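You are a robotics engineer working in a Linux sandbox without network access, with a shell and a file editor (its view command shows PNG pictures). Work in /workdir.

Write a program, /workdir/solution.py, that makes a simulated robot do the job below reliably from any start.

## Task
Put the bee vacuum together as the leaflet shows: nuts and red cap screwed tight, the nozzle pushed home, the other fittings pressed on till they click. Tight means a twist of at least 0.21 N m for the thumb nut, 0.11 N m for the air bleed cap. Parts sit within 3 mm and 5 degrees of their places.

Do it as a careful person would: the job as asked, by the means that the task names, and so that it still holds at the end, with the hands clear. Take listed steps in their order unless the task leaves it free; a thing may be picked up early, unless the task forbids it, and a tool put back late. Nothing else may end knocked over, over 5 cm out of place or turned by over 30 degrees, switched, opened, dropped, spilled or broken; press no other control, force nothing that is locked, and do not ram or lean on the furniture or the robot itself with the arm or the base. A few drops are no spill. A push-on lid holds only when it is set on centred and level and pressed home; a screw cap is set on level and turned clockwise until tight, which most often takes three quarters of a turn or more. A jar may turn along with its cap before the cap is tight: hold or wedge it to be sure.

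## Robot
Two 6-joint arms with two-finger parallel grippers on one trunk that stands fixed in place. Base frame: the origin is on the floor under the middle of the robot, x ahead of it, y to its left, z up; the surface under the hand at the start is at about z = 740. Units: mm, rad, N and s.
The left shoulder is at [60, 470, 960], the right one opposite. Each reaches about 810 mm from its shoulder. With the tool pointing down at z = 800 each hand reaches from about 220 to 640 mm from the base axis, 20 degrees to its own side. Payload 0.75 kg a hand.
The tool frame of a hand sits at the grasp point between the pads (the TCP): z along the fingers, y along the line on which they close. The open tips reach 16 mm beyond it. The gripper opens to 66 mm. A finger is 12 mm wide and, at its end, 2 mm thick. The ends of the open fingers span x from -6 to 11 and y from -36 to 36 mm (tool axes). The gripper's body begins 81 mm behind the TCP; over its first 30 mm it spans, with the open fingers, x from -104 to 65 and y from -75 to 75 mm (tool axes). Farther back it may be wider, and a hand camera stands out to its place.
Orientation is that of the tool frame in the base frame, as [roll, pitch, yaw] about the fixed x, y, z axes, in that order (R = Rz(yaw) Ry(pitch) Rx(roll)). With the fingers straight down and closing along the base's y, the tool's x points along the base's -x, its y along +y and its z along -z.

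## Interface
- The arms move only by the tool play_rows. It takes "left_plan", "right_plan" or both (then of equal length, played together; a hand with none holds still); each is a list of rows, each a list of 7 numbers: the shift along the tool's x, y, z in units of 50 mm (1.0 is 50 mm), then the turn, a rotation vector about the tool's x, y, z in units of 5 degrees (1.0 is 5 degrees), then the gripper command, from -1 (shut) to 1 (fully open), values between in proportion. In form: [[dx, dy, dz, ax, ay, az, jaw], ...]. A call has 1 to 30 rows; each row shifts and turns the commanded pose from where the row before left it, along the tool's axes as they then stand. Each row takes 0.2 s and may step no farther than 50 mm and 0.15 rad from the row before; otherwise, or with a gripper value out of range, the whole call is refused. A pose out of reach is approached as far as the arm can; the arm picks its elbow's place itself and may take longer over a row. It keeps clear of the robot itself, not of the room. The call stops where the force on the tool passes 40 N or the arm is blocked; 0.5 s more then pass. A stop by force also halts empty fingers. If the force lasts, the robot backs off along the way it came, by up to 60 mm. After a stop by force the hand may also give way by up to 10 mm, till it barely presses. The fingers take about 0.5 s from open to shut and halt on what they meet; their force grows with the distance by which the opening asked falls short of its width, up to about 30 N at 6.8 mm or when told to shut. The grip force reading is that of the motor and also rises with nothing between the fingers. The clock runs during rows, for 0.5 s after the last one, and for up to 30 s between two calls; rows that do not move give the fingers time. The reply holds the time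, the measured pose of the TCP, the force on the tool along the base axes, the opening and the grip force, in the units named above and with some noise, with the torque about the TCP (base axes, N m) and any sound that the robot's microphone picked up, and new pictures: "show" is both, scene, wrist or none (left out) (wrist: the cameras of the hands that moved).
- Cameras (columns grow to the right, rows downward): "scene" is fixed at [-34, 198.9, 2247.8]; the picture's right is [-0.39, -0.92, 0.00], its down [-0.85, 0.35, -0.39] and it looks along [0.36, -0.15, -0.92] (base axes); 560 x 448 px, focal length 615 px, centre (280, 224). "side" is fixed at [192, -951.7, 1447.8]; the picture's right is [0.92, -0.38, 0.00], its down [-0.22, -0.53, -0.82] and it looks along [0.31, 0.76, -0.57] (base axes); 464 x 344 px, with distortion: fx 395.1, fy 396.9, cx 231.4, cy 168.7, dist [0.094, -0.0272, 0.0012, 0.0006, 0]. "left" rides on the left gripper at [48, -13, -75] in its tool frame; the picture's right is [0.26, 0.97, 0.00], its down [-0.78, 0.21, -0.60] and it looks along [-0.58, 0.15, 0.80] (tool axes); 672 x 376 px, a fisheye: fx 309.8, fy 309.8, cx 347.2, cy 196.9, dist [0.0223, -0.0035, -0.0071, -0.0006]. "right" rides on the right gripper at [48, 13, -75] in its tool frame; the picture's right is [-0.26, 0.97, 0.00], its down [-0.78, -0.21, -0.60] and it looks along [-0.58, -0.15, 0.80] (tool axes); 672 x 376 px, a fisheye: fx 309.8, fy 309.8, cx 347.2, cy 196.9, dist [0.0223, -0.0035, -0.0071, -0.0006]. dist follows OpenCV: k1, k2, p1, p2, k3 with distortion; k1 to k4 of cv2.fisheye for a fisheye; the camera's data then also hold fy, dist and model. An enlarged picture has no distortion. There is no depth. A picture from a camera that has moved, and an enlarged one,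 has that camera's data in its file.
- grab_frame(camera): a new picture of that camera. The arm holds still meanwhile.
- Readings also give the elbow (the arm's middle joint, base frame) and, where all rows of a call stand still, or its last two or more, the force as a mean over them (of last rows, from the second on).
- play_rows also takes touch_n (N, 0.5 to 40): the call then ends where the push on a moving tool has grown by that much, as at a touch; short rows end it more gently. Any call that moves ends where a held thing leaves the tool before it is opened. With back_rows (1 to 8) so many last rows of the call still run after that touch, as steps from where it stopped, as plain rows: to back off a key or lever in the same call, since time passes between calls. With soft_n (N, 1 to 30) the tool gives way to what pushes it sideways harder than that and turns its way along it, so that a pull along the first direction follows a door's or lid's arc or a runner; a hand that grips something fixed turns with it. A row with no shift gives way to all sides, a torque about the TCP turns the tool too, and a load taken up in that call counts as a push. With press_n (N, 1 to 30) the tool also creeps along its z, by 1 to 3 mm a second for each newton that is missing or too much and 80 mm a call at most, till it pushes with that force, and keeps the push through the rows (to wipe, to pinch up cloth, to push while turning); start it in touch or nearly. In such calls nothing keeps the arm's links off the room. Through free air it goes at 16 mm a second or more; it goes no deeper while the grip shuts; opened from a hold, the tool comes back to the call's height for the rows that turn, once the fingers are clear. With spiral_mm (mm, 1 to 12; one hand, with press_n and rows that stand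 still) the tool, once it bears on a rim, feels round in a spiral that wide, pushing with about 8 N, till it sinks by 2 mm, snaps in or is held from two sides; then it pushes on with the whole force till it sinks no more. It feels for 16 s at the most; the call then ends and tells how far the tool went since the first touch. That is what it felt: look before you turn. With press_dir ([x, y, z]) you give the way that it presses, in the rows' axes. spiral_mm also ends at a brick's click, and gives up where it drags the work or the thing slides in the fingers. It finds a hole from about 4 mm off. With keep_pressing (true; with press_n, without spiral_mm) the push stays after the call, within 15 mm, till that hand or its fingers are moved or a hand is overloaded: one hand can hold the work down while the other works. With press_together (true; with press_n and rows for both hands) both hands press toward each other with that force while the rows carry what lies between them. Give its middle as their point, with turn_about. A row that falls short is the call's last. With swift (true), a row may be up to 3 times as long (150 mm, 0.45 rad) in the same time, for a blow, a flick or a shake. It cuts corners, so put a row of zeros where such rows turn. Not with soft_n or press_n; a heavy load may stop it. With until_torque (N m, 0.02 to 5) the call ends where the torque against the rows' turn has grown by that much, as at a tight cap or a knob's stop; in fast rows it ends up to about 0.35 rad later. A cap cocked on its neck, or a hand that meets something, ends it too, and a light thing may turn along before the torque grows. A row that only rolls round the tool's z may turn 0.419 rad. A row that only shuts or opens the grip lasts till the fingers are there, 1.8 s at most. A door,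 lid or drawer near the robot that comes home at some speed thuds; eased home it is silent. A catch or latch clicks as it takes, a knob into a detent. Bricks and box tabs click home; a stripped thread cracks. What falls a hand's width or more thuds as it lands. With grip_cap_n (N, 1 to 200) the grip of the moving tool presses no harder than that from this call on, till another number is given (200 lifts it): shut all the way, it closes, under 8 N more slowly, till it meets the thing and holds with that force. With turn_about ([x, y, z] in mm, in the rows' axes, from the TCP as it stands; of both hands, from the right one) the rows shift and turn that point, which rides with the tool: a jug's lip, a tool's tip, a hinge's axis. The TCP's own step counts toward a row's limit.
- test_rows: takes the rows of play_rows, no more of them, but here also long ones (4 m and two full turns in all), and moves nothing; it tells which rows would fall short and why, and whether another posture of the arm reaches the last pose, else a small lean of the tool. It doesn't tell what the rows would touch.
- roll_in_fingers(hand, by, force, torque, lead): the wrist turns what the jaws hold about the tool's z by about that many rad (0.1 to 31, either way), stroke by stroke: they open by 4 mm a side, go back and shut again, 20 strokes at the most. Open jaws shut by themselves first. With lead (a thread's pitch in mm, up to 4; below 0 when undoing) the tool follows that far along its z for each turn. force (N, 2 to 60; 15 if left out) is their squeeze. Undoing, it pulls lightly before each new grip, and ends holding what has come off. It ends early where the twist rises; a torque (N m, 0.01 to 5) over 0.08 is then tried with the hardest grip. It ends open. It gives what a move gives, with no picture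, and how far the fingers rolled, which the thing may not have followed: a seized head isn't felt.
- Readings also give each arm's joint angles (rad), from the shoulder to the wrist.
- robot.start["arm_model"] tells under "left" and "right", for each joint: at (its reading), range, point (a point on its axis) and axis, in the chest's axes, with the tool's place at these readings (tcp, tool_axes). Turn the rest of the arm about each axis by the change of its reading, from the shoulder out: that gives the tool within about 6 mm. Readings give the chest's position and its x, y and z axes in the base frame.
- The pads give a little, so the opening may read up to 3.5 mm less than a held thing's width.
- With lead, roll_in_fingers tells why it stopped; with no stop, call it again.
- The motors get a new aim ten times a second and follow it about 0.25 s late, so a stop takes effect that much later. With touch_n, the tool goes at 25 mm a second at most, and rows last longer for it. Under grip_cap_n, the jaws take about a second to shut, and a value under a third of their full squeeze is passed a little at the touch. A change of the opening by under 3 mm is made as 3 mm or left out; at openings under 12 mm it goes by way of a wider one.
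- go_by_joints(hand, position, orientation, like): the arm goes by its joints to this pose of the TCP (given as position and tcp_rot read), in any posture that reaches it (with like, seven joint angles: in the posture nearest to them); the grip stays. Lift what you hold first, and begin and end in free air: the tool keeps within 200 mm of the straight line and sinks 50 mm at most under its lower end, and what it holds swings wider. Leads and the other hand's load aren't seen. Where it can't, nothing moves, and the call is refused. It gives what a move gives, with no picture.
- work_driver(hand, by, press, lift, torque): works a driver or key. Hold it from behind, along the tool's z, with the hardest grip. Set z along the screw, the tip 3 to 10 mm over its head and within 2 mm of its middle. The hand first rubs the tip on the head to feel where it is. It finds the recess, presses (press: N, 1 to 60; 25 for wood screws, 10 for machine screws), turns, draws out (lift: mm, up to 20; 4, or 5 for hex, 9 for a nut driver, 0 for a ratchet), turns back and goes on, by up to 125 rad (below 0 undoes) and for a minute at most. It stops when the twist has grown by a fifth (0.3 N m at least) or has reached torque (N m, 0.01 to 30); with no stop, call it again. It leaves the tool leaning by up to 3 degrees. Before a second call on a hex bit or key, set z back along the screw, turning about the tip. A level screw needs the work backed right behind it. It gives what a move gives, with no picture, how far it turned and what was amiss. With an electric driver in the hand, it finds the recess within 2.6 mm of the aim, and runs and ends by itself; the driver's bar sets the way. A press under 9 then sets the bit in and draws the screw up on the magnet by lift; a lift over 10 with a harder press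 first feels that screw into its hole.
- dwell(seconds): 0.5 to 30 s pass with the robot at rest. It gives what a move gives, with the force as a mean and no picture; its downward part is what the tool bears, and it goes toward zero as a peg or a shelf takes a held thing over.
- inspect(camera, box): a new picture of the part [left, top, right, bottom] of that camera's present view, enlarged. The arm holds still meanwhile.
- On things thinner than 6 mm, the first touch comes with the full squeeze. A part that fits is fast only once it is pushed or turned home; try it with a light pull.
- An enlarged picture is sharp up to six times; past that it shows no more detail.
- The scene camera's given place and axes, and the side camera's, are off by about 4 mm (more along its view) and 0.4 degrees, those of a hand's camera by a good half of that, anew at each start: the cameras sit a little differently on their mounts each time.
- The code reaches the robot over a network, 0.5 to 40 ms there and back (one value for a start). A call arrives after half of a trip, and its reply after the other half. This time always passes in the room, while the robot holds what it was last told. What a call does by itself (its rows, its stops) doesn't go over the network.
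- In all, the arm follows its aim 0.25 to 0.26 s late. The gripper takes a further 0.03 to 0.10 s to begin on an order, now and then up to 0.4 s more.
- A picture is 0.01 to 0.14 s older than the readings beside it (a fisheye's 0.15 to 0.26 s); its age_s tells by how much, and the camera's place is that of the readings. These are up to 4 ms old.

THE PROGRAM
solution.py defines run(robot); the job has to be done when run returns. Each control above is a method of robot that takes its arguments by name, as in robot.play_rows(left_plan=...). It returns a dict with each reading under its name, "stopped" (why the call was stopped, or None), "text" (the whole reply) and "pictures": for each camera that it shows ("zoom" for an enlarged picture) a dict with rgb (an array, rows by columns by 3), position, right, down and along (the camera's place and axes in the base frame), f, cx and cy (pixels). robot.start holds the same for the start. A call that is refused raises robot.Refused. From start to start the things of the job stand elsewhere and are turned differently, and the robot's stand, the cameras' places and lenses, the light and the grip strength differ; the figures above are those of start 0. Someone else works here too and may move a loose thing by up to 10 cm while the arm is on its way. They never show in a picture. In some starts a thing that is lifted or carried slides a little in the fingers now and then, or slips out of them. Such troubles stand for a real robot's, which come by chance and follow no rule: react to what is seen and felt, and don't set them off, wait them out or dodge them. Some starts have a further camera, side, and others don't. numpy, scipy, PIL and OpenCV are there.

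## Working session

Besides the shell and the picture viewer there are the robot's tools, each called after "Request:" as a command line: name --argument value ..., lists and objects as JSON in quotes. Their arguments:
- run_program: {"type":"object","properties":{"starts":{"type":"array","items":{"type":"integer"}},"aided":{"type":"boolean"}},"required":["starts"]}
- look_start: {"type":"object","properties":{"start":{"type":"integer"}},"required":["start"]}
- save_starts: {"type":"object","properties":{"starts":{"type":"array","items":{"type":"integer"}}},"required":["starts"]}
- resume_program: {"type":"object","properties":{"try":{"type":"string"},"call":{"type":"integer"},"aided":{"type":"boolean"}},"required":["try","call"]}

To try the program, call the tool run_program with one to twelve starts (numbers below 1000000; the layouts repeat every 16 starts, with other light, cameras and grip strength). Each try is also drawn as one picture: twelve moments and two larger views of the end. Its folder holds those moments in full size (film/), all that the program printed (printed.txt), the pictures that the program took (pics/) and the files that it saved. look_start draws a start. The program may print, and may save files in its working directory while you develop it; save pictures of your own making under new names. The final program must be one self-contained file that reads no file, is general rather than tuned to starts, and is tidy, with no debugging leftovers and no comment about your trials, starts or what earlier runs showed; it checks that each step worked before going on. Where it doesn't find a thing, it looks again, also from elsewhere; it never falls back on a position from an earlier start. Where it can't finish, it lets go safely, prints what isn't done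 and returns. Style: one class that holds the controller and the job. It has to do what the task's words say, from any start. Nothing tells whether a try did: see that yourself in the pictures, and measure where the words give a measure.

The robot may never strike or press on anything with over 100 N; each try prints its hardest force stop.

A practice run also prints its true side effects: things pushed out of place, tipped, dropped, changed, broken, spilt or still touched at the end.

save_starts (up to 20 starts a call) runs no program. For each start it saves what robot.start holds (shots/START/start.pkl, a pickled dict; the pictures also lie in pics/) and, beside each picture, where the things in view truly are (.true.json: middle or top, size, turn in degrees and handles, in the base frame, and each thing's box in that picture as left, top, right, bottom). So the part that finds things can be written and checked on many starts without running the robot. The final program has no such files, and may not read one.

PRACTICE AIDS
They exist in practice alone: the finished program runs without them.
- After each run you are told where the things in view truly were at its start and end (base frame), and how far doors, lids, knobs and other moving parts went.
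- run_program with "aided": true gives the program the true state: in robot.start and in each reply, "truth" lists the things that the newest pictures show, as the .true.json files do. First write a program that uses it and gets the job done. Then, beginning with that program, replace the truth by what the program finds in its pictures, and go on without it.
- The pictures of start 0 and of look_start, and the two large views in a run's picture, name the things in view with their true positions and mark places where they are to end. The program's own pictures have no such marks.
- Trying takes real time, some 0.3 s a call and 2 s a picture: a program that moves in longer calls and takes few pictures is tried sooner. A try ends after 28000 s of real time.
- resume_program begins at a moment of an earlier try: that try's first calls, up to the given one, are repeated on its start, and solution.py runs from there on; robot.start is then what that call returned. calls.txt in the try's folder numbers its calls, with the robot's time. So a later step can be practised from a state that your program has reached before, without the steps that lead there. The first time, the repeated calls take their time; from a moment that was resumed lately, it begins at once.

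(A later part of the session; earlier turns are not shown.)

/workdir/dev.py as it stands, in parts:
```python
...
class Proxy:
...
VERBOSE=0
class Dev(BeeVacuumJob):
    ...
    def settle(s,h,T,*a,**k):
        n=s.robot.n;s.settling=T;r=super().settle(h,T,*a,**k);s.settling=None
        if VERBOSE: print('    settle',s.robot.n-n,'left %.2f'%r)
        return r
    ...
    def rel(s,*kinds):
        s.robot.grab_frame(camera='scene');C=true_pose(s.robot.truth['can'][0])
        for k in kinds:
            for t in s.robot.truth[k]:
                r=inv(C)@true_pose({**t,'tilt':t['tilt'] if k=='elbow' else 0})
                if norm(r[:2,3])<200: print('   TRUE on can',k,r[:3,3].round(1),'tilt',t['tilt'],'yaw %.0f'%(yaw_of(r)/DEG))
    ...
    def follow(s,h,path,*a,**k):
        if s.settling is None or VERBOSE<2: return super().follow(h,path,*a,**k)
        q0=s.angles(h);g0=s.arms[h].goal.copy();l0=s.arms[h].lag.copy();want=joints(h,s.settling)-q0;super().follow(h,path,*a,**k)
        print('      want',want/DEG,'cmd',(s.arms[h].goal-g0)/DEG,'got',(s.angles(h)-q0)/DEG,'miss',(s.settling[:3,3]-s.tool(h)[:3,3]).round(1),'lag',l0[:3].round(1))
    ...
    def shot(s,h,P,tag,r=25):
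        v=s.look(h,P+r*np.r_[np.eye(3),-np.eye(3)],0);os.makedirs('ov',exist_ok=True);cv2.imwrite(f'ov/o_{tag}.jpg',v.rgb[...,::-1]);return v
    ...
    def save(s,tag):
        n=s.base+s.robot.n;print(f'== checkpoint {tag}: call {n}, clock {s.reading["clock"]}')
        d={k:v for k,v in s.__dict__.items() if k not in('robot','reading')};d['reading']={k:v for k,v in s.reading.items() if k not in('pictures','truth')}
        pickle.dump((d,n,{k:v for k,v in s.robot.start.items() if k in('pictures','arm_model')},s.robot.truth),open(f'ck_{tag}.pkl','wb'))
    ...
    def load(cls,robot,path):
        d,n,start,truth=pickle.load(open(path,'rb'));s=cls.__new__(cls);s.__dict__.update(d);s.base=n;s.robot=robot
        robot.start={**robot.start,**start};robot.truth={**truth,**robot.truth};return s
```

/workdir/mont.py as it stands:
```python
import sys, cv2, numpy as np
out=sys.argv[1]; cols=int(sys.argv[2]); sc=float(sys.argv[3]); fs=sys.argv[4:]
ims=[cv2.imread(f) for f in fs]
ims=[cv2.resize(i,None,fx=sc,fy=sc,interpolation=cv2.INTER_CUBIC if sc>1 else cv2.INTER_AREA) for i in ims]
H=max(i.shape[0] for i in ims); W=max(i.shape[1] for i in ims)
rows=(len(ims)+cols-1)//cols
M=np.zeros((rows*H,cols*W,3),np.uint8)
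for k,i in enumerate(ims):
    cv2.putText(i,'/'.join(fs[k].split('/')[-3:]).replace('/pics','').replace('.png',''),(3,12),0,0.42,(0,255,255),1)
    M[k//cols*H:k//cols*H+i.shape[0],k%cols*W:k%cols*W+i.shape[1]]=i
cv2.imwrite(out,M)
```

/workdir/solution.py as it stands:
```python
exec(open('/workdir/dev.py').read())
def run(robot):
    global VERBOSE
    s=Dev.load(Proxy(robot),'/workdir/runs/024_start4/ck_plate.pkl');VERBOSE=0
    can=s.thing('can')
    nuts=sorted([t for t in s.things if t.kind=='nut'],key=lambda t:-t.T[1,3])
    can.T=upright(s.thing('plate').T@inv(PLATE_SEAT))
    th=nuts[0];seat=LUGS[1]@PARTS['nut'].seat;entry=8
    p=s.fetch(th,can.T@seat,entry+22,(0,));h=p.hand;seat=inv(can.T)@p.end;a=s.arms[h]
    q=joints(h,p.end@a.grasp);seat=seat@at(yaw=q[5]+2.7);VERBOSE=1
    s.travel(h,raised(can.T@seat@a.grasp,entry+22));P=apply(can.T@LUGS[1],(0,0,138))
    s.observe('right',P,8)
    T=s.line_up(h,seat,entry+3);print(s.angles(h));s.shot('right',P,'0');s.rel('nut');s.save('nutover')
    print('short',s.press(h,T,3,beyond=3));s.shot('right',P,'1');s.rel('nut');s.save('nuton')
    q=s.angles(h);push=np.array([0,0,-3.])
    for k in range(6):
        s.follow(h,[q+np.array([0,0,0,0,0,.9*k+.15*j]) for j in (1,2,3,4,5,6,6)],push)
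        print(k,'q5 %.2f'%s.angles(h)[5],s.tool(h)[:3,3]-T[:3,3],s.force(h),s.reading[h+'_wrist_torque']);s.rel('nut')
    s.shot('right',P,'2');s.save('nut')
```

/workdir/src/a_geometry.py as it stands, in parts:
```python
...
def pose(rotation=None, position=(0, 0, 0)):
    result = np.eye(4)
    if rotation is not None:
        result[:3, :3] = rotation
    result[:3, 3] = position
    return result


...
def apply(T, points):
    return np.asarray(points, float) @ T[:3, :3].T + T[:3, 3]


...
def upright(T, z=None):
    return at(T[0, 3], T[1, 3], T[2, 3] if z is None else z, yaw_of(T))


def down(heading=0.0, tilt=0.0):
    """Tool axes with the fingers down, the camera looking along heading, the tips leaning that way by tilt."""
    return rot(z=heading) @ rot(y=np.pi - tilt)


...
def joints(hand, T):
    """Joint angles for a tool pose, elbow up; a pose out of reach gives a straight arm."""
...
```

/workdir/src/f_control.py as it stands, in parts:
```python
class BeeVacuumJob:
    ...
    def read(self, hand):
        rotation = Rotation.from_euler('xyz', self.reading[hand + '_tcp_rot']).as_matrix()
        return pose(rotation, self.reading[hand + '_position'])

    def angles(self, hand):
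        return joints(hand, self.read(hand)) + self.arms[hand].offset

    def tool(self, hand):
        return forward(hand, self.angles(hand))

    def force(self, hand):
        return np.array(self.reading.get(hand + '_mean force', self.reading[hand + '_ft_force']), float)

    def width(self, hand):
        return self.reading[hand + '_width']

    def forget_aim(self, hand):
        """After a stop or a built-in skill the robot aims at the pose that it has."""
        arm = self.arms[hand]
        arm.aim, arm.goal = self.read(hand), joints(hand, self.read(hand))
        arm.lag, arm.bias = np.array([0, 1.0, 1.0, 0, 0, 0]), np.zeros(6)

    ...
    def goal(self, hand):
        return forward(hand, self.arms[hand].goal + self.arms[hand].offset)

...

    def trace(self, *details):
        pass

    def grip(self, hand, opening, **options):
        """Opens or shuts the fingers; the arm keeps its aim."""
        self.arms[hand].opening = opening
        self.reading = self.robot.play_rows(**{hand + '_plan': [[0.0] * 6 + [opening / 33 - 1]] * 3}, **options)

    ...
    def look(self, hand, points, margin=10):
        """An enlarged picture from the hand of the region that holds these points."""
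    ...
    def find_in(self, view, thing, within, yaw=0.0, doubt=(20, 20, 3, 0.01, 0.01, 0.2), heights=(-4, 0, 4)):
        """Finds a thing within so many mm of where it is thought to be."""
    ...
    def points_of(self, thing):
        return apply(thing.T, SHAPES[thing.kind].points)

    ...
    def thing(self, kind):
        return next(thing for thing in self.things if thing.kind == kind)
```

```bash
cd /workdir; cat src/g_handling.py
```

```text
    # ------------------------------------------------------------ planning grasps

    def grasps(self, hand, thing, tilt):
        """Tool poses, in the thing's axes, that take it with the fingers leaning by tilt."""
        spec = PARTS[thing.kind]
        height = spec.pinch - 6 + 6 * np.cos(tilt) + 5.5 * np.sin(tilt)
        headings = [0] if spec.round else np.arange(0, 180, 90) if thing.kind == 'battery' else np.arange(0, 360, 15)
        pinch = at(0.5, 0, 10) if spec.screwed and not tilt else PINCH
        return [pose(down(heading * DEG, tilt), (0, -SIDE[hand] * spec.wall, height)) @ inv(pinch) for heading in headings]

    def alike(self, thing, T):
        """The poses in which the thing looks and fits as at pose T."""
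        turns = np.arange(0, 360, 15) if PARTS[thing.kind].round else (0, 180) if thing.kind == 'battery' else (0,)
        return [T @ at(yaw=turn * DEG) for turn in turns]

    def merit(self, hand, T, opening, obstacles, lift):
        """How well the hand works at pose T and up to lift above it; under 0 it can't."""
        room = hand_room(hand, T, opening, obstacles)
        if room > 0:
            room = min(room, hand_room(hand, raised(T, lift), opening, obstacles))
        return room if room < 4 else 4 + (min(room, 25) - 3) * np.exp(-0.5 * strain(hand, T))

    def plan(self, thing, places, lift, hands=HANDS, tilts=(0, 12, 24, 34, 44), least=7):
        """The hand, grasp and poses by which the thing best gets to one of the places, or None."""
        spec, obstacles, plans = PARTS[thing.kind], self.obstacles(thing), []
        for tilt in tilts:
            for hand in hands:
                for grasp in self.grasps(hand, thing, tilt * DEG):
                    take, start = max(((self.merit(hand, T @ grasp, self.opening_for(thing, grasp), obstacles, 25), T)
                                       for T in self.alike(thing, thing.T)), key=lambda option: option[0])
                    if take < least:
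                        continue
                    put, end = max(((self.merit(hand, T @ grasp, self.width_for(thing, grasp) + 7, obstacles, lift), T)
                                    for place in places for T in self.alike(thing, place)), key=lambda option: option[0])
                    if put >= least:
                        plans.append(Record(hand=hand, grasp=grasp, start=start, end=end, tilt=tilt,
                                            merit=min(take, put) + 0.2 * (take + put) - 0.3 * tilt))
        return max(plans, key=lambda plan: plan.merit, default=None)

    def width_for(self, thing, grasp):
        return 46 if thing.kind == 'battery' and abs(grasp[1, 1]) > 0.7 else PARTS[thing.kind].width

    def opening_for(self, thing, grasp):
        return min(66, self.width_for(thing, grasp) + 22)

    # ------------------------------------------------------------ taking and placing

    def approach(self, hand, thing, grasp, opening, clear):
        """Brings the open fingers round a thing, looking twice on the way; clear is how far back they are free of it."""
        self.take_turn(hand)
        self.arms[hand].opening = opening
        self.travel(hand, thing.T @ grasp @ at(z=-clear - 45))
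        if not self.look_at(hand, thing, 25):
            raise RuntimeError(f'the {thing.kind} is not where it was seen')
        self.glide(hand, thing.T @ grasp @ at(z=-clear))
        if not self.look_at(hand, thing, 6):
            raise RuntimeError(f'the {thing.kind} is not where it was seen')
        self.settle(hand, thing.T @ grasp @ at(z=-clear), 1.5, height=2.5)
        self.glide(hand, thing.T @ grasp, 12)
        self.settle(hand, thing.T @ grasp, 0.9, height=0.9)

    def take(self, hand, thing, grasp):
        arm, width = self.arms[hand], self.width_for(thing, grasp)
        clear = (SHAPES[thing.kind].high[2] - grasp[2, 3] + 16 + 8) / -grasp[2, 2]
        self.approach(hand, thing, grasp, self.opening_for(thing, grasp), min(clear, 60))
        self.grip(hand, 0)
        if not width - 6 < self.width(hand) < width + 3:
            raise RuntimeError(f'the fingers shut to {self.width(hand)} mm on the {thing.kind}')
        arm.held, arm.grasp = thing, inv(thing.T) @ self.tool(hand)
        arm.grasp = pose(None, (grasp[:3, 3] - arm.grasp[:3, 3]) @ grasp[:3, 1] * grasp[:3, 1]) @ arm.grasp
        self.glide(hand, raised(self.goal(hand), 25), 10)
        self.check_hold(hand)

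    def check_hold(self, hand, view=None):
        """Sees how the held thing sits in the fingers."""
        arm = self.arms[hand]
        thing, shape = arm.held, SHAPES[arm.held.kind]
        thing.T = self.tool(hand) @ inv(arm.grasp)
        view = view or self.look(hand, self.points_of(thing), 6)
        T = view.tool @ inv(arm.grasp)
        pinch = view.tool @ PINCH
        slides = [pinch @ step((x, 0, z, 0, swing, 0)) @ inv(pinch) @ T for x in span(5, 1) for z in span(5, 1)
                  for swing in span(12, 2) * DEG]
        T, _ = search(view, shape, T, np.array(slides), [view.fingers])
        found = best_fit(view, shape, T, (2, 2, 2, 0.05, 0.05, 0.05), [view.fingers])
        if found.share < GOOD_SHARE:
            raise RuntimeError(f'the {thing.kind} is not seen in the fingers')
        arm.grasp, thing.T = inv(found.T) @ view.tool, found.T

    def let_go(self, hand, opening=None, rise=40):
        arm = self.arms[hand]
        if arm.held:
            arm.held.T = self.tool(hand) @ inv(arm.grasp)
        arm.held = None
        self.grip(hand, min(66, self.width(hand) + 14) if opening is None else opening)
        self.glide(hand, self.goal(hand) @ at(z=-rise), 14)

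    def line_up(self, hand, seat, above):
        """Holds the part so far over its seat on the can, by what the hand's camera sees of both. Returns the tool's pose at the seat."""
        arm, can = self.arms[hand], self.thing('can')
        for _ in range(3):
            self.check_hold(hand)
            self.look_at_can(hand)
            T = can.T @ seat @ arm.grasp
            far = norm(self.tool(hand)[:3, 3] - raised(T, above)[:3, 3])
            if far > 2:
                self.glide(hand, raised(T, above), 8)
            if far < 12:
                break
        self.settle(hand, raised(T, above), 0.5, apply(inv(arm.grasp), (0, 0, 0)))
        return T

    def measure(self, hand, thing):
        """Sees a part that has been put on, together with the can. Returns its pose on the can, or None."""
        can = self.thing('can')
        self.look_at_can(hand)
        found = self.find_in(self.look(hand, self.points_of(thing), 8), thing, 5, 0 if PARTS[thing.kind].round else 0.1,
                             (5, 5, 5, 0.1, 0.1, 0.1))
        if found.share < GOOD_SHARE:
            return None
        thing.T = found.T
        return inv(can.T) @ found.T

    def sight_can(self, hand, T):
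        """Looks at the can with the empty hand from where it will bring a part that hides the can."""
        self.take_turn(hand)
        self.arms[hand].opening = 66
        self.travel(hand, T)
        if not self.look_at_can(hand, 25):
            raise RuntimeError('the can is not where it was seen')

    def deck(self):
        """The part by which the can is seen and moved."""
        plate = self.thing('plate')
        return plate if plate.built else self.thing('can')

    def look_at_can(self, hand, within=5):
        return self.look_at(hand, self.deck(), within)

    # ------------------------------------------------------------ shifting parts on the table

    def footprints(self, *without):
        """Middle and radius of all that stands on the table."""
        discs = [disc_of(SHAPES[thing.kind], thing.T) for thing in self.things
                 if not any(thing is other for other in without) and (not thing.built or thing.kind == 'can')]
        return np.array(discs + [disc_of(shape, T) for shape, T in self.fixtures])

    def table_room(self, points, *without):
        """How far each of these points of the table is from the nearest thing."""
        discs = self.footprints(*without)
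        return (np.linalg.norm(points[:, None] - discs[:, :2], axis=2) - discs[:, 2]).min(1)

    def table_points(self, margin):
        """A grid of points that lie at least so far inside the part of the table that is known to be there."""
        grid = np.array([(x, y) for x in range(200, 700, 20) for y in range(-700, 700, 20)], float)
        return grid[[cv2.pointPolygonTest(self.table, tuple(p), True) > margin for p in grid]]

    def set_down(self, hand, end):
        """Stands the held thing on the table at this pose."""
        arm = self.arms[hand]
        thing = arm.held
        self.travel(hand, raised(end @ arm.grasp, 15))
        self.check_hold(hand)
        self.press(hand, end @ arm.grasp, 2, beyond=5)
        self.let_go(hand, rise=50)
        thing.T = upright(thing.T, TABLE)

    def staging(self, thing, place, lift, tilts):
        """A plan that brings the thing to a spot from which it can be put in its place."""
        radius = disc_of(SHAPES[thing.kind], thing.T)[2]
        spots = self.table_points(radius)
        room = self.table_room(spots, thing) - radius
        spots, room = spots[room > 12], room[room > 12]
        away = {hand: np.linalg.norm(spots - shoulder(hand)[:2], axis=1) for hand in HANDS}
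        giver = min(HANDS, key=lambda hand: norm(thing.T[:3, 3] - shoulder(hand)))
        options = []
        for taker in HANDS:
            cost = (np.maximum(away[taker] - 520, 0) + 0.6 * np.maximum(away[giver] - 560, 0) - np.minimum(room, 70)
                    + 0.05 * np.linalg.norm(spots - thing.T[:2, 3], axis=1))
            for x, y in spots[np.argsort(cost)[:12:2]]:
                spot, was = at(x, y, TABLE), thing.T
                thing.T = spot
                second = self.plan(thing, [place], lift, [taker], tilts)
                thing.T = was
                first = second and self.plan(thing, [spot], 20)
                if first:
                    options.append((min(first.merit, second.merit) + 0.3 * second.merit, first))
                    break
        return max(options, key=lambda option: option[0], default=(0, None))[1]

    def fetch(self, thing, place, lift, tilts=(0, 12, 24)):
        """Takes a thing so that it can be put in its place, if need be by way of another spot. Returns the plan."""
        before = self.thing('can').T
        for _ in range(3):
            direct = self.plan(thing, [place], lift, HANDS, tilts)
            plan = direct or self.staging(thing, place, lift, tilts)
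            if not plan:
                break
            if direct and PARTS[thing.kind].wide:
                self.sight_can(plan.hand, raised(plan.end @ plan.grasp, max(lift, 70)))
                plan.end = self.thing('can').T @ inv(before) @ plan.end
            thing.T = plan.start
            self.take(plan.hand, thing, plan.grasp)
            if direct:
                return plan
            self.set_down(plan.hand, plan.end)
        raise RuntimeError(f'no hand can bring the {thing.kind} to its place')

    # ------------------------------------------------------------ moving the can

    def can_path(self, target):
        start = self.thing('can').T
        shift, turn = (target[:3, 3] - start[:3, 3]) * (1, 1, 0), wrap(yaw_of(target) - yaw_of(start))
        count = 2 + int(max(norm(shift), 100 * abs(turn)) / 15)
        return [pose(None, s * shift) @ start @ at(yaw=s * turn) for s in np.linspace(0, 1, count)]

    def move_can(self, target):
        """Slides the can over the table, in as many pulls as it takes."""
        can = self.thing('can')
        for _ in range(6):
            way = gap(can.T, target)
            if norm(way[:2]) < 10 and abs(way[5]) < 8 * DEG:
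                return
            path, options = self.can_path(target), []
            obstacles = self.obstacles(*[thing for thing in self.things if thing.built])
            for hand in HANDS:
                for grasp in LUG_GRASPS:
                    merits, last = [], joints(hand, can.T @ grasp)
                    for T in path:
                        merit, q = self.merit(hand, T @ grasp, 46, obstacles, 40), joints(hand, T @ grasp)
                        if merit < 6 or abs(q - last).max() > 1:
                            break
                        merits.append(merit)
                        last = q
                    if len(merits) > 1:
                        options.append((len(merits) + min(merits) / 30 - grasp[2, 2], len(merits), hand, grasp))
            if not options:
                break
            _, count, hand, grasp = max(options, key=lambda option: option[0])
            self.approach(hand, can, grasp, 46, 42)
            self.grip(hand, 0)
            grasp, poses = inv(can.T) @ raised(self.goal(hand), 3), self.can_path(path[count - 1])
            self.haul(hand, [joints(hand, between(A, B, s) @ grasp) for A, B in zip(poses, poses[1:]) for s in (0.5, 1)])
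            self.move_thing(can, upright(self.tool(hand) @ inv(grasp), can.T[2, 3]))
            self.let_go(hand, 46, 90)
            if not self.look_at(hand, can, 30, 0.4):
                raise RuntimeError('the can is not where it was put')
        raise RuntimeError('the can could not be brought to its place')
```

```bash
cd /workdir; cat dev.py off.py dry.py
```

```text
"""development wrapper: logging, overlays, checkpoints"""
import glob,pickle,time,os,sys,traceback,json
SRC=''.join(open(f).read() for f in sorted(glob.glob('/workdir/src/*.py')))
exec(compile(SRC,'/workdir/job.py','exec'))
np.set_printoptions(precision=2,suppress=True,linewidth=200)
NAMES={'vacuum can':'can','mesh catch cage':'cage','seal ring':'ring','vacuum top plate':'plate','fan filter':'filter','suction nozzle':'nozzle','catch cage top':'cage top','thumb nut':'nut','air bleed cap':'cap','fan motor':'motor','exhaust muffler':'muffler','battery pack':'battery','inlet elbow':'elbow'}
CENTRE={'can':(0,13.5,68),'plate':(0,13.5,13.2),'cage':(0,0,50),'cage top':(0,0,11),'ring':(0,0,4),'nut':(0,0,8),'cap':(0,0,8),'filter':(0,0,9),'motor':(0,0,37.5),'battery':(0,0,25),'muffler':(0,0,13),'nozzle':(0,0,45),'elbow':(0,-28.5,34.5)}
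def true_pose(t):
    k=NAMES[t['name']];R=rot(z=t['yaw']*DEG)
    if k=='elbow': R=R@(rot(x=t['tilt']*DEG) if t['tilt']<50 else rot(y=t['tilt']*DEG))
    if k=='nozzle': R=rot(y=-np.pi/2)
    return pose(R,t['centre'])@pose(None,-np.array(CENTRE[k]))
class Proxy:
    def __init__(s,robot): s.r=robot;s.n=0;s.start=robot.start;s.Refused=robot.Refused;s.truth={};s.note(robot.start)
    def note(s,r):
        if r.get('truth'):
            seen={}
            for t in r['truth']:
                if t['name'] in NAMES: seen.setdefault(NAMES[t['name']],[]).append(t)
            s.truth.update(seen);s.fresh=seen
    def __getattr__(s,name):
        f=getattr(s.r,name)
        def g(**k):
            r=f(**k);s.n+=1;s.note(r)
            extra=[l for l in r['text'].split('\n') if not l.startswith(('clock','left_','right_','chest','left joints','right joints','truth','picture','saved')) and l.strip()] if name not in('inspect','grab_frame') else []
            if extra: print(f'  [{s.n} {name}]',' | '.join(extra)[:400])
            return r
        return g
_best_fit=best_fit;FITS=[]
def best_fit(view,shape,T,doubt,blockers=()):
    r=_best_fit(view,shape,T,doubt,blockers);name=next((n for n,s in SHAPES.items() if s is shape),'other')
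    if not hasattr(view,'id'): view.id=len(FITS);FITS.append(0);view.fits={}
    view.fits[name]=(shape,r,blockers);im=view.rgb.copy()
    for i,(n,(sh,rr,bl)) in enumerate(view.fits.items()):
        P,u,nn=visible_edges(view,sh,rr.T,bl)
        if len(u):
            ro=sh.rough*view.f/norm(apply(rr.T,P.mean(0))-view.camera[:3,3]);d,w=nearest_edges(view,u,nn,3+1.5*ro)
            for p,dd,ww in zip(u,d,w): cv2.circle(im,(int(p[0]*16),int(p[1]*16)),22,(0,255,0) if abs(dd)<1.3+1.3*ro and ww>0 else (255,0,255),-1,cv2.LINE_AA,4)
        cv2.putText(im,'%s %.2f %d'%(n,rr.share,rr.count),(4,40+18*i),0,.6,(255,255,0),2)
    os.makedirs('ov',exist_ok=True);cv2.imwrite('ov/%03d.jpg'%view.id,im[...,::-1]);r.id=view.id
    if VERBOSE: print('    fit ov%03d %s %.2f n%d'%(view.id,name,r.share,r.count),r.T[:3,3].round(1),'lean %.1f'%(lean_of(r.T)/DEG))
    return r
VERBOSE=0
class Dev(BeeVacuumJob):
    base=0
    def truth_survey(s):
        rng=np.random.default_rng(0);sh=np.r_[rng.normal(0,6,2),0]
        s.robot.grab_frame(camera='scene')
        for k,ts in s.robot.truth.items():
            for t in ts:
                T=pose(None,sh+np.r_[rng.normal(0,2,2),0])@true_pose(t)
                if k not in('elbow','nozzle'): T=upright(T,TABLE)
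                s.things.append(Record(kind=k,T=T,built=k=='can'))
        s.mark_table()
    def mark_table(s):
        s.table=cv2.convexHull(np.vstack([s.points_of(t)[:,:2] for t in s.things]).astype(np.float32))
    def compare(s,*kinds,fresh=False):
        if fresh: s.robot.grab_frame(camera='scene')
        for th in s.things:
            if (kinds and th.kind not in kinds) or th.kind not in s.robot.truth: continue
            c=apply(th.T,CENTRE[th.kind]);t=min(s.robot.truth[th.kind],key=lambda t:norm(c-t['centre']))
            print('   truth',th.kind,t['centre'],'yaw',t['yaw'],'tilt',t['tilt'],'mine-true',c-t['centre'],'' if PARTS[th.kind].round else 'dyaw %.1f'%(wrap(yaw_of(th.T)-t['yaw']*DEG)/DEG))
    def trace(s,h,T,depth,push,felt):
        if VERBOSE: print('     press d %.1f push %.0f felt %.1f side'%(depth,push,felt),(s.tool(h)[:2,3]-T[:2,3]).round(1),s.force(h)[:2].round(0))
    def settle(s,h,T,*a,**k):
        n=s.robot.n;s.settling=T;r=super().settle(h,T,*a,**k);s.settling=None
        if VERBOSE: print('    settle',s.robot.n-n,'left %.2f'%r)
        return r
    def plan(s,*a,**k):
        t=time.time();p=super().plan(*a,**k)
        VERBOSE>2 and print('  plan',a[0].kind,p and (p.hand,p.tilt,round(p.merit,1),p.end[:2,3]),'%.1fs'%(time.time()-t));return p
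    def take(s,h,th,g):
        print(' take',th.kind,h,'at',th.T[:2,3],'tilt %.0f'%(np.arccos(-(th.T@g)[2,2])/DEG),'clock',s.reading['clock']);super().take(h,th,g)
        print('   width',s.width(h),'grasp off',gap(g,s.arms[h].grasp)*[1,1,1,1/DEG,1/DEG,1/DEG])
    def measure(s,h,th):
        r=super().measure(h,th);print('   measured',th.kind,None if r is None else (r[:3,3].round(2),'lean %.1f'%(lean_of(r)/DEG)));return r
    def rel(s,*kinds):
        s.robot.grab_frame(camera='scene');C=true_pose(s.robot.truth['can'][0])
        for k in kinds:
            for t in s.robot.truth[k]:
                r=inv(C)@true_pose({**t,'tilt':t['tilt'] if k=='elbow' else 0})
                if norm(r[:2,3])<200: print('   TRUE on can',k,r[:3,3].round(1),'tilt',t['tilt'],'yaw %.0f'%(yaw_of(r)/DEG))
    settling=None
    def follow(s,h,path,*a,**k):
        if s.settling is None or VERBOSE<2: return super().follow(h,path,*a,**k)
        q0=s.angles(h);g0=s.arms[h].goal.copy();l0=s.arms[h].lag.copy();want=joints(h,s.settling)-q0;super().follow(h,path,*a,**k)
        print('      want',want/DEG,'cmd',(s.arms[h].goal-g0)/DEG,'got',(s.angles(h)-q0)/DEG,'miss',(s.settling[:3,3]-s.tool(h)[:3,3]).round(1),'lag',l0[:3].round(1))
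    def haul(s,h,path):
        super().haul(h,path);print('   haul',h,'left',gap(s.tool(h),forward(h,path[-1]))*[1,1,1,1/DEG,1/DEG,1/DEG],'clock',s.reading['clock'])
    def observe(s,h,P,pitch=10,turns=range(-90,91,15),dists=(220,260,300,340)):
        o=OTHER[h];pts=np.r_[HAND_BODY,[p for b in(0,25,50) for p in finger_corners(66,b)]];O=apply(s.tool(o),pts);best=[]
        for dist in dists:
            for turn in turns:
                az=np.arctan2(*(P-shoulder(h))[1::-1])+turn*DEG;R=down(az,(90-36-pitch)*DEG);cam=s.arms[h].mount
                d=R@cam[:3,2];T=pose(R,P-dist*d-R@cam[:3,3]);gapo=np.linalg.norm(apply(T,pts)[:,None]-O,axis=2).min()
                if hand_room(h,T,66,s.obstacles())>15 and gapo>70: best.append((dist+abs(turn)/3,dist,turn,gapo,T))
        _,dist,turn,g,T=min(best,key=lambda b:b[0]);print('observe',dist,turn,g);s.arms[h].opening=66
        s.travel(h,T@at(z=-60));s.glide(h,T)
    def shot(s,h,P,tag,r=25):
        v=s.look(h,P+r*np.r_[np.eye(3),-np.eye(3)],0);os.makedirs('ov',exist_ok=True);cv2.imwrite(f'ov/o_{tag}.jpg',v.rgb[...,::-1]);return v
    def snap(s,tag,P=None,r=130,cams=('side','scene')):
        P=s.thing('can').T[:3,3]+[0,0,130] if P is None else P
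        for cam in cams:
            c=s.robot.start['pictures'].get(cam)
            if c is None: continue
            d=P-c['position'];z=d@c['along'];u=c['cx']+c['f']*(d@c['right'])/z;v=c['cy']+c['f']*(d@c['down'])/z;k=c['f']*r/z;H,W=c['rgb'].shape[:2]
            p=s.robot.inspect(camera=cam,box=[int(max(0,u-k)),int(max(0,v-k)),int(min(W,u+k)),int(min(H,v+k))])['pictures']['zoom'];os.makedirs('ov',exist_ok=True);cv2.imwrite(f'ov/s_{tag}_{cam}.jpg',p['rgb'][...,::-1])
    def save(s,tag):
        n=s.base+s.robot.n;print(f'== checkpoint {tag}: call {n}, clock {s.reading["clock"]}')
        d={k:v for k,v in s.__dict__.items() if k not in('robot','reading')};d['reading']={k:v for k,v in s.reading.items() if k not in('pictures','truth')}
        pickle.dump((d,n,{k:v for k,v in s.robot.start.items() if k in('pictures','arm_model')},s.robot.truth),open(f'ck_{tag}.pkl','wb'))
    @classmethod
    def load(cls,robot,path):
        d,n,start,truth=pickle.load(open(path,'rb'));s=cls.__new__(cls);s.__dict__.update(d);s.base=n;s.robot=robot
        robot.start={**robot.start,**start};robot.truth={**truth,**robot.truth};return s
exec(open('/workdir/dev.py').read())
class FakeRobot:
    class Refused(Exception): pass
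    start={}
def load(p): return Dev.load(Proxy(FakeRobot()),p)
def pic(path):
    j=json.load(open(path.replace('.png','.json')));j['rgb']=cv2.imread(path)[...,::-1].copy()
    return j
def hview(s,hand,path,width):
    p=pic(path);arm=s.arms[hand]
    read=joints(hand,camera_pose(p)@inv(arm.given_mount));v=make_view(p,forward(hand,read+arm.offset)@arm.mount)
    v.read,v.tool=read,forward(hand,read+arm.offset);v.fingers=(finger_model(width),v.tool);return v
"""runs solution.py until its first robot call (catches planning/syntax errors cheaply)"""
import runpy,os
class Stop(BaseException): pass
class R:
    class Refused(Exception): pass
    start={}
    def __getattr__(s,n):
        def f(**k): raise Stop(n)
        return f
os.makedirs('/tmp/dry',exist_ok=True);os.chdir('/tmp/dry')
try: runpy.run_path('/workdir/solution.py')['run'](R())
except Stop as e: print('ok, first call',e)
```

```bash
cd /workdir; cat > solution.py <<'EOF'
exec(open('/workdir/dev.py').read())
def run(robot):
    global VERBOSE
    s=Dev.load(Proxy(robot),'/workdir/runs/027_start4/ck_nut.pkl');VERBOSE=0
    can=s.thing('can');h='left';P=apply(can.T@LUGS[1],(0,0,138))
    for k in range(4):
        r=s.robot.roll_in_fingers(hand=h,by=12.0,force=15,torque=0.28,lead=1.0);s.reading=r
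        print(k,r['text'][:900])
        s.rel('nut');print(s.robot.truth['can'][0]['centre'],s.robot.truth['can'][0]['yaw'],'q',s.angles(h),s.tool(h)[:3,3])
        s.shot('right',P,str(k))
        if 'twist' in r['text'] or 'tight' in r['text']: break
    s.save('nut2')
EOF
python dry.py
```

```text
ok, first call roll_in_fingers
```

Request:
resume_program --try "027_start4" --call 392 --aided true

```text
start 4: the program ran to its end; ended at 818 s after 12 calls; force stops 0; side effects: none; picture: runs/028_start4/film.png
truly, at the start (base frame, mm): vacuum can middle [392.0, -127.0, 808.0], turned -173.0 degrees; mesh catch cage middle [659.0, 71.0, 790.0], turned -175.0 degrees; seal ring middle [392.0, 157.0, 744.0], turned -83.0 degrees; vacuum top plate middle [388.0, -362.0, 753.0], turned -87.0 degrees; fan filter middle [411.0, 303.0, 749.0], turned 109.0 degrees; suction nozzle middle [450.0, -534.0, 765.0], turned -90.0 degrees; catch cage top middle [570.0, 236.0, 751.0], turned -72.0 degrees; thumb nut middle [527.0, 50.0, 748.0], turned 92.0 degrees; thumb nut middle [456.0, 396.0, 748.0], turned -51.0 degrees; thumb nut middle [268.0, 64.0, 748.0], turned -101.0 degrees; air bleed cap middle [554.0, 350.0, 748.0], turned -16.0 degrees; fan motor middle [684.0, -578.0, 777.0], turned 127.0 degrees; exhaust muffler middle [356.0, -574.0, 753.0], turned -10.0 degrees; battery pack middle [583.0, -134.0, 765.0], turned -6.0 degrees; inlet elbow middle [524.0, -667.0, 761.0], turned 33.0 degrees
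truly, at the end (base frame, mm): vacuum can middle [365.0, 94.0, 808.0], turned 14.0 degrees; seal ring middle [369.0, 81.0, 859.0], turned 89.0 degrees; vacuum top plate middle [365.0, 95.0, 876.0], turned 14.0 degrees; fan filter middle [411.0, 303.0, 749.0], turned 109.0 degrees; suction nozzle middle [450.0, -534.0, 765.0], turned -90.0 degrees; thumb nut middle [325.0, 396.0, 748.0], turned 30.0 degrees; thumb nut middle [287.0, 26.0, 878.0], turned -120.0 degrees; thumb nut middle [287.0, 297.0, 748.0], turned 30.0 degrees; air bleed cap middle [554.0, 350.0, 748.0], turned -16.0 degrees; fan motor middle [684.0, -578.0, 777.0], turned 127.0 degrees; exhaust muffler middle [356.0, -574.0, 753.0], turned -10.0 degrees; battery pack middle [583.0, -134.0, 765.0], turned -6.0 degrees; inlet elbow middle [524.0, -667.0, 761.0], turned 33.0 degrees
e: 0.0
right_joint angles: [1.463, 0.021, 0.0, 2.384, -1.548, 0.506, 1.918]
right_elbow: [67.0, -404.9, 1259.0]
chest position: [-0.1, -0.1, 960.1]
chest axes: [[1.0, 0.0, 0.0], [0.0, 1.0, 0.0], [0.0, 0.0, 1.0]]
fingers rolled: 12.008
strokes: 5
   TRUE on can nut [-91.6 -34.1 131. ] tilt 0 yaw 79
[371.0, 79.0, 808.0] 27.0 q [-1.07  0.72  1.05 -0.02  1.4   2.1 ] [310.68   1.3  885.76]
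  [7 roll_in_fingers] fingers rolled: 9.948 | strokes: 4
2 clock: 778.5
left_position: [305.1, 4.8, 891.3]
left_tcp_rot: [3.086, 0.059, -0.681]
left_ft_force: [1.1, -3.3, 0.8]
left_mean force: [1.39, -2.67, 0.72]
left_wrist_torque: [0.02, -0.01, -0.02]
left_width: 66.0
left_grip_force: 0.0
left_joint angles: [1.058, 0.698, 0.0, 1.077, 0.075, 1.4, -2.779]
left_elbow: [177.0, 262.0, 1151.8]
right_position: [197.9, -99.4, 905.7]
right_tcp_rot: [-2.997, 0.848, -2.183]
right_ft_force: [-0.5, -0.4, 0.8]
right_mean force: [-0.01, -0.14, 0.05]
right_wrist_torque: [-0.01, 0.0, 0.02]
right_width: 65.9
right_grip_force: 0.1
right_joint angles: [1.463, 0.021, 0.0, 2.384, -1.548, 0.506, 1.918]
right_elbow: [67.0, -404.9, 1259.0]
chest position: [-0.1, -0.1, 960.1]
chest axes: [[1.0, 0.0, 0.0], [0.0, 1.0, 0.0], [0.0, 0.0, 1.0]]
fingers rolled: 9.948
strokes: 4
   TRUE on can nut [-91.3 -33.3 130. ] tilt 0 yaw -134
[369.0, 80.0, 808.0] 25.0 q [-1.08  0.71  1.07 -0.01  1.38  2.76] [309.51   2.81 887.25]
  [10 roll_in_fingers] fingers rolled: 0.0 | strokes: 0 | stopped: the grip shut on nothing
3 clock: 817.6
left_position: [304.2, 5.6, 889.3]
left_tcp_rot: [-3.087, -0.05, 2.478]
left_ft_force: [-1.1, 2.7, -0.4]
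left_mean force: [-1.23, 2.41, -0.39]
left_wrist_torque: [-0.1, -0.04, 0.0]
left_width: 0.0
left_grip_force: 9.9
left_joint angles: [1.059, 0.689, 0.0, 1.1, 0.07, 1.379, 0.382]
left_elbow: [176.0, 263.0, 1154.1]
right_position: [197.9, -99.4, 905.7]
right_tcp_rot: [-2.997, 0.848, -2.183]
right_ft_force: [-0.5, 0.0, -0.8]
right_mean force: [-0.01, 0.13, 0.14]
right_wrist_torque: [0.02, -0.01, 0.03]
right_width: 65.9
right_grip_force: 0.1
right_joint angles: [1.463, 0.021, 0.0, 2.384, -1.548, 0.506, 1.918]
right_elbow: [67.0, -404.9, 1259.0]
chest position: [-0.1, -0.1, 960.1]
chest axes: [[1.0, 0.0, 0.0], [0.0, 1.0, 0.0], [0.0, 0.0, 1.0]]
fingers rolled: 0.0
strokes: 0
stopped: the grip shut on nothing
   TRUE on can nut [-92.1 -33.6 130. ] tilt 0 yaw -134
[365.0, 94.0, 808.0] 14.0 q [-1.08  0.7   1.1  -0.    1.36 -0.4 ] [308.58   3.57 885.35]
== checkpoint nut2: call 404, clock 817.6
```

```bash
cd /workdir; grep -v -E '^(right_|chest|left_elbow)' runs/028_start4/printed.txt | head -60; python mont.py v/m.png 4 0.55 runs/028_start4/ov/o_*.jpg
```

```text
  [1 roll_in_fingers] fingers rolled: 6.301 | strokes: 5
0 clock: 635.2
left_position: [316.9, -2.8, 893.0]
left_tcp_rot: [3.09, 0.061, -0.592]
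left_ft_force: [-1.6, 3.0, 0.3]
left_mean force: [-1.81, 3.02, -0.79]
left_wrist_torque: [0.0, -0.04, 0.0]
left_width: 65.8
left_grip_force: 0.1
left_joint angles: [1.045, 0.749, 0.0, 0.979, 0.073, 1.445, -2.698]
fingers rolled: 6.301
strokes: 5
   TRUE on can nut [-91.9 -32.7 133. ] tilt 0 yaw 42
[375.0, 77.0, 808.0] 29.0 q [-1.07  0.76  0.98 -0.    1.43  2.68] [321.2   -4.82 888.87]
  [4 roll_in_fingers] fingers rolled: 12.008 | strokes: 5
1 clock: 706.3
left_position: [306.3, 3.2, 890.0]
left_tcp_rot: [3.137, 0.094, -0.014]
left_ft_force: [-1.0, -1.5, -0.3]
left_mean force: [0.16, -1.07, -0.33]
left_wrist_torque: [-0.08, -0.05, 0.0]
left_width: 66.0
left_grip_force: 0.1
left_joint angles: [1.054, 0.716, 0.0, 1.051, 0.084, 1.417, -2.115]
fingers rolled: 12.008
strokes: 5
   TRUE on can nut [-91.6 -34.1 131. ] tilt 0 yaw 79
[371.0, 79.0, 808.0] 27.0 q [-1.07  0.72  1.05 -0.02  1.4   2.1 ] [310.68   1.3  885.76]
  [7 roll_in_fingers] fingers rolled: 9.948 | strokes: 4
2 clock: 778.5
left_position: [305.1, 4.8, 891.3]
left_tcp_rot: [3.086, 0.059, -0.681]
left_ft_force: [1.1, -3.3, 0.8]
left_mean force: [1.39, -2.67, 0.72]
left_wrist_torque: [0.02, -0.01, -0.02]
left_width: 66.0
left_grip_force: 0.0
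left_joint angles: [1.058, 0.698, 0.0, 1.077, 0.075, 1.4, -2.779]
fingers rolled: 9.948
strokes: 4
   TRUE on can nut [-91.3 -33.3 130. ] tilt 0 yaw -134
[369.0, 80.0, 808.0] 25.0 q [-1.08  0.71  1.07 -0.01  1.38  2.76] [309.51   2.81 887.25]
  [10 roll_in_fingers] fingers rolled: 0.0 | strokes: 0 | stopped: the grip shut on nothing
3 clock: 817.6
left_position: [304.2, 5.6, 889.3]
left_tcp_rot: [-3.087, -0.05, 2.478]
left_ft_force: [-1.1, 2.7, -0.4]
left_mean force: [-1.23, 2.41, -0.39]
left_wrist_torque: [-0.1, -0.04, 0.0]
left_width: 0.0
left_grip_force: 9.9
left_joint angles: [1.059, 0.689, 0.0, 1.1, 0.07, 1.379, 0.382]
fingers rolled: 0.0
strokes: 0
stopped: the grip shut on nothing
   TRUE on can nut [-92.1 -33.6 130. ] tilt 0 yaw -134
[365.0, 94.0, 808.0] 14.0 q [-1.08  0.7   1.1  -0.    1.36 -0.4 ] [308.58   3.57 885.35]
== checkpoint nut2: call 404, clock 817.6
```

View /workdir/v/m.png

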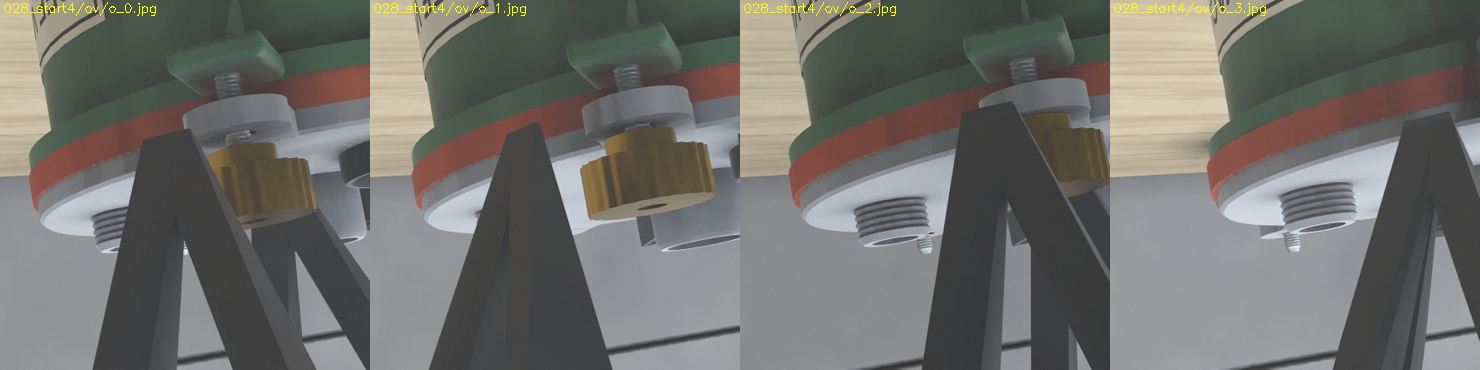

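```bash
cd /workdir
python - <<'EOF'
import re
p='/workdir/src/f_control.py';s=open(p).read()
s=s.replace('''    def trace(self, *details):''','''    def roll(self, hand, angle, pace=0.4, **options):
        """Turns the wrist's last joint alone, by pace rad a row. Tells whether it was stopped."""
        arm, count = self.arms[hand], int(abs(angle) / pace) + 1
        rows = [[0.0] * 5 + [turn / (5 * DEG), arm.opening / 33 - 1] for turn in [angle / count] * count + [0.0] * 2]
        self.reading = self.robot.play_rows(**{hand + '_plan': rows}, **options)
        arm.aim, arm.goal = arm.aim @ at(yaw=angle), arm.goal + (0, 0, 0, 0, 0, angle)
        if self.reading['stopped']:
            self.forget_aim(hand)
        return bool(self.reading['stopped'])

    def trace(self, *details):''')
open(p,'w').write(s)
EOF
cat > solution.py <<'EOF'
exec(open('/workdir/dev.py').read())
def run(robot):
    global VERBOSE
    s=Dev.load(Proxy(robot),'/workdir/runs/027_start4/ck_nut.pkl');VERBOSE=0
    can=s.thing('can');h='left';P=apply(can.T@LUGS[1],(0,0,138));a=s.arms[h];th=a.held;a.held=None;th.built=True
    th.T=can.T@LUGS[1]@at(z=134)
    for k in range(9):
        s.grip(h,44);s.follow(h,[s.angles(h)]);s.roll(h,-2.75-s.angles(h)[5])
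        f=s.find_in(s.look(h,s.points_of(th),8),th,5,0,(4,4,4,.01,.01,.1));th.T=upright(f.T)
        T=pose(down(),th.T[:3,3]+(0,0,11))@inv(at(0,0,10));q=joints(h,T);T=T@at(yaw=-2.75-q[5])
        print(k,'share %.2f'%f.share,'tool off',s.tool(h)[:3,3]-T[:3,3],'nut on can',(inv(can.T)@th.T)[:3,3])
        s.follow(h,[joints(h,T)]*2);s.settle(h,T,0.6,(0,0,10),0.8)
        s.grip(h,0);t0=s.reading[h+'_wrist_torque'];w=s.width(h)
        st=s.roll(h,5.5,0.2,until_torque=0.12)
        print('  w',w,'q5 %.2f'%s.angles(h)[5],'tool',s.tool(h)[:3,3]-T[:3,3],s.force(h),t0,s.reading[h+'_wrist_torque'],'clock',s.reading['clock']);s.rel('nut');print('   can',s.robot.truth['can'][0]['centre'],s.robot.truth['can'][0]['yaw'])
        if st: break
    s.save('nut2');s.shot('right',P,'a')
    for k in range(8):
        q=s.angles(h)[5]
        if q>2.9: break
        s.roll(h,0.08,0.04);print('  more: cmd %.3f q5 %.3f'%(a.goal[5],s.angles(h)[5]-a.offset[5]),s.reading[h+'_wrist_torque'],s.force(h));s.rel('nut')
    s.shot('right',P,'b')
EOF
python dry.py
```

```text
ok, first call play_rows
```

Request:
resume_program --try "027_start4" --call 392 --aided true

```text
start 4: the program ran to its end; ended at 738 s after 127 calls; force stops 0; side effects: bv nut2 is still touched; picture: runs/029_start4/film.png
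truly, at the start (base frame, mm): vacuum can middle [392.0, -127.0, 808.0], turned -173.0 degrees; mesh catch cage middle [659.0, 71.0, 790.0], turned -175.0 degrees; seal ring middle [392.0, 157.0, 744.0], turned -83.0 degrees; vacuum top plate middle [388.0, -362.0, 753.0], turned -87.0 degrees; fan filter middle [411.0, 303.0, 749.0], turned 109.0 degrees; suction nozzle middle [450.0, -534.0, 765.0], turned -90.0 degrees; catch cage top middle [570.0, 236.0, 751.0], turned -72.0 degrees; thumb nut middle [527.0, 50.0, 748.0], turned 92.0 degrees; thumb nut middle [456.0, 396.0, 748.0], turned -51.0 degrees; thumb nut middle [268.0, 64.0, 748.0], turned -101.0 degrees; air bleed cap middle [554.0, 350.0, 748.0], turned -16.0 degrees; fan motor middle [684.0, -578.0, 777.0], turned 127.0 degrees; exhaust muffler middle [356.0, -574.0, 753.0], turned -10.0 degrees; battery pack middle [583.0, -134.0, 765.0], turned -6.0 degrees; inlet elbow middle [524.0, -667.0, 761.0], turned 33.0 degrees
truly, at the end (base frame, mm): vacuum can middle [381.0, 72.0, 809.0], turned 26.0 degrees; seal ring middle [388.0, 60.0, 860.0], turned 101.0 degrees; vacuum top plate middle [378.0, 70.0, 892.0], turned 27.0 degrees; fan filter middle [411.0, 303.0, 749.0], turned 109.0 degrees; suction nozzle middle [450.0, -534.0, 765.0], turned -90.0 degrees; catch cage top middle [386.0, 59.0, 852.0], turned 67.0 degrees; thumb nut middle [325.0, 396.0, 748.0], turned 30.0 degrees; thumb nut middle [319.0, -11.0, 875.0], turned -160.0 degrees; thumb nut middle [287.0, 297.0, 748.0], turned 30.0 degrees; air bleed cap middle [554.0, 350.0, 748.0], turned -16.0 degrees; fan motor middle [684.0, -578.0, 777.0], turned 127.0 degrees; exhaust muffler middle [356.0, -574.0, 753.0], turned -10.0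 degrees; battery pack middle [583.0, -134.0, 765.0], turned -6.0 degrees; inlet elbow middle [524.0, -667.0, 761.0], turned 33.0 degrees
tool off [-2.16  0.21  1.29] nut on can [-94.8  -32.42 133.59]
  w 26.2 q5 2.73 tool [-0.55  1.37  1.49] [-0.96  1.62 -0.86] [0.07, 0.11, 0.01] [-0.18, 0.14, 0.04] clock 645.7
   TRUE on can nut [-91.1 -33.3 132. ] tilt 1 yaw -100
   can [376.0, 73.0, 809.0] 31.0
4 share 0.98 tool off [2.39 0.22 3.61] nut on can [-95.28 -31.57 133.03]
  w 26.9 q5 2.75 tool [-0.73 -0.78 -3.49] [ 0.08 -2.02  3.97] [-0.03, -0.14, 0.01] [0.19, -0.01, 0.02] clock 665.5
   TRUE on can nut [-92.5 -33.6 130. ] tilt 0 yaw -56
   can [376.0, 73.0, 808.0] 31.0
5 share 0.97 tool off [ 0.29  0.4  -6.12] nut on can [-95.34 -31.84 131.37]
  w 26.8 q5 2.74 tool [-2.4   0.32 -0.01] [-0.39  1.59  0.18] [-0.12, 0.3, -0.02] [-0.14, -0.07, 0.07] clock 685.2
   TRUE on can nut [-92.  -32.7 129. ] tilt 0 yaw -9
   can [376.0, 72.0, 808.0] 31.0
6 share 0.98 tool off [-3.54  0.23  3.65] nut on can [-95.68 -31.56 130.96]
  w 25.8 q5 2.73 tool [-1.2  -0.8   0.12] [ 1.01 -2.47 -0.34] [-0.16, 0.09, -0.01] [-0.18, 0.02, 0.05] clock 705.3
   TRUE on can nut [-92.  -32.7 128. ] tilt 0 yaw 38
   can [376.0, 72.0, 808.0] 31.0
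7 share 0.98 tool off [-2.34  0.84  4.16] nut on can [-96.08 -32.46 130.8 ]
  [108 play_rows] stopped in row 22 (left hand): the torque grew by the amount asked; the commanded pose is now the measured one
  w 26.3 q5 1.17 tool [-0.6   2.58  0.12] [-0.8  1.3  3.8] [-0.05, 0.19, 0.0] [0.13, 0.08, -0.08] clock 725.8
   TRUE on can nut [-92.  -32.7 127. ] tilt 0 yaw -179
   can [376.0, 71.0, 808.0] 31.0
== checkpoint nut2: call 501, clock 725.8
  more: cmd 1.262 q5 1.236 [0.02, -0.02, 0.08] [-0.39  1.51  0.08]
   TRUE on can nut [-92.  -32.7 127. ] tilt 0 yaw 178
  more: cmd 1.342 q5 1.308 [-0.11, -0.07, 0.15] [-1.12  2.33  0.35]
   TRUE on can nut [-92.5 -33.6 127. ] tilt 0 yaw 174
  more: cmd 1.422 q5 1.395 [0.02, -0.01, 0.08] [0.08 0.98 0.21]
   TRUE on can nut [-92.5 -33.6 127. ] tilt 0 yaw 174
  more: cmd 1.502 q5 1.465 [0.11, 0.06, 0.14] [ 1.18 -0.97 -0.31]
   TRUE on can nut [-92.5 -33.6 127. ] tilt 0 yaw 174
  more: cmd 1.582 q5 1.543 [0.08, 0.06, 0.24] [-0.29  1.43 -0.5 ]
   TRUE on can nut [-92.  -32.7 127. ] tilt 0 yaw 174
  more: cmd 1.662 q5 1.610 [-0.02, -0.04, 0.28] [-1.84  4.1  -0.19]
   TRUE on can nut [-92.  -33.8 127. ] tilt 0 yaw 174
  more: cmd 1.742 q5 1.677 [0.03, -0.06, 0.41] [-0.03  0.65  1.79]
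   TRUE on can nut [-92.  -33.8 127. ] tilt 0 yaw 174
  more: cmd 1.822 q5 1.755 [0.1, 0.04, 0.5] [-3.35  8.14  1.57]
   TRUE on can nut [-92.1 -33.9 126. ] tilt 1 yaw 174
```

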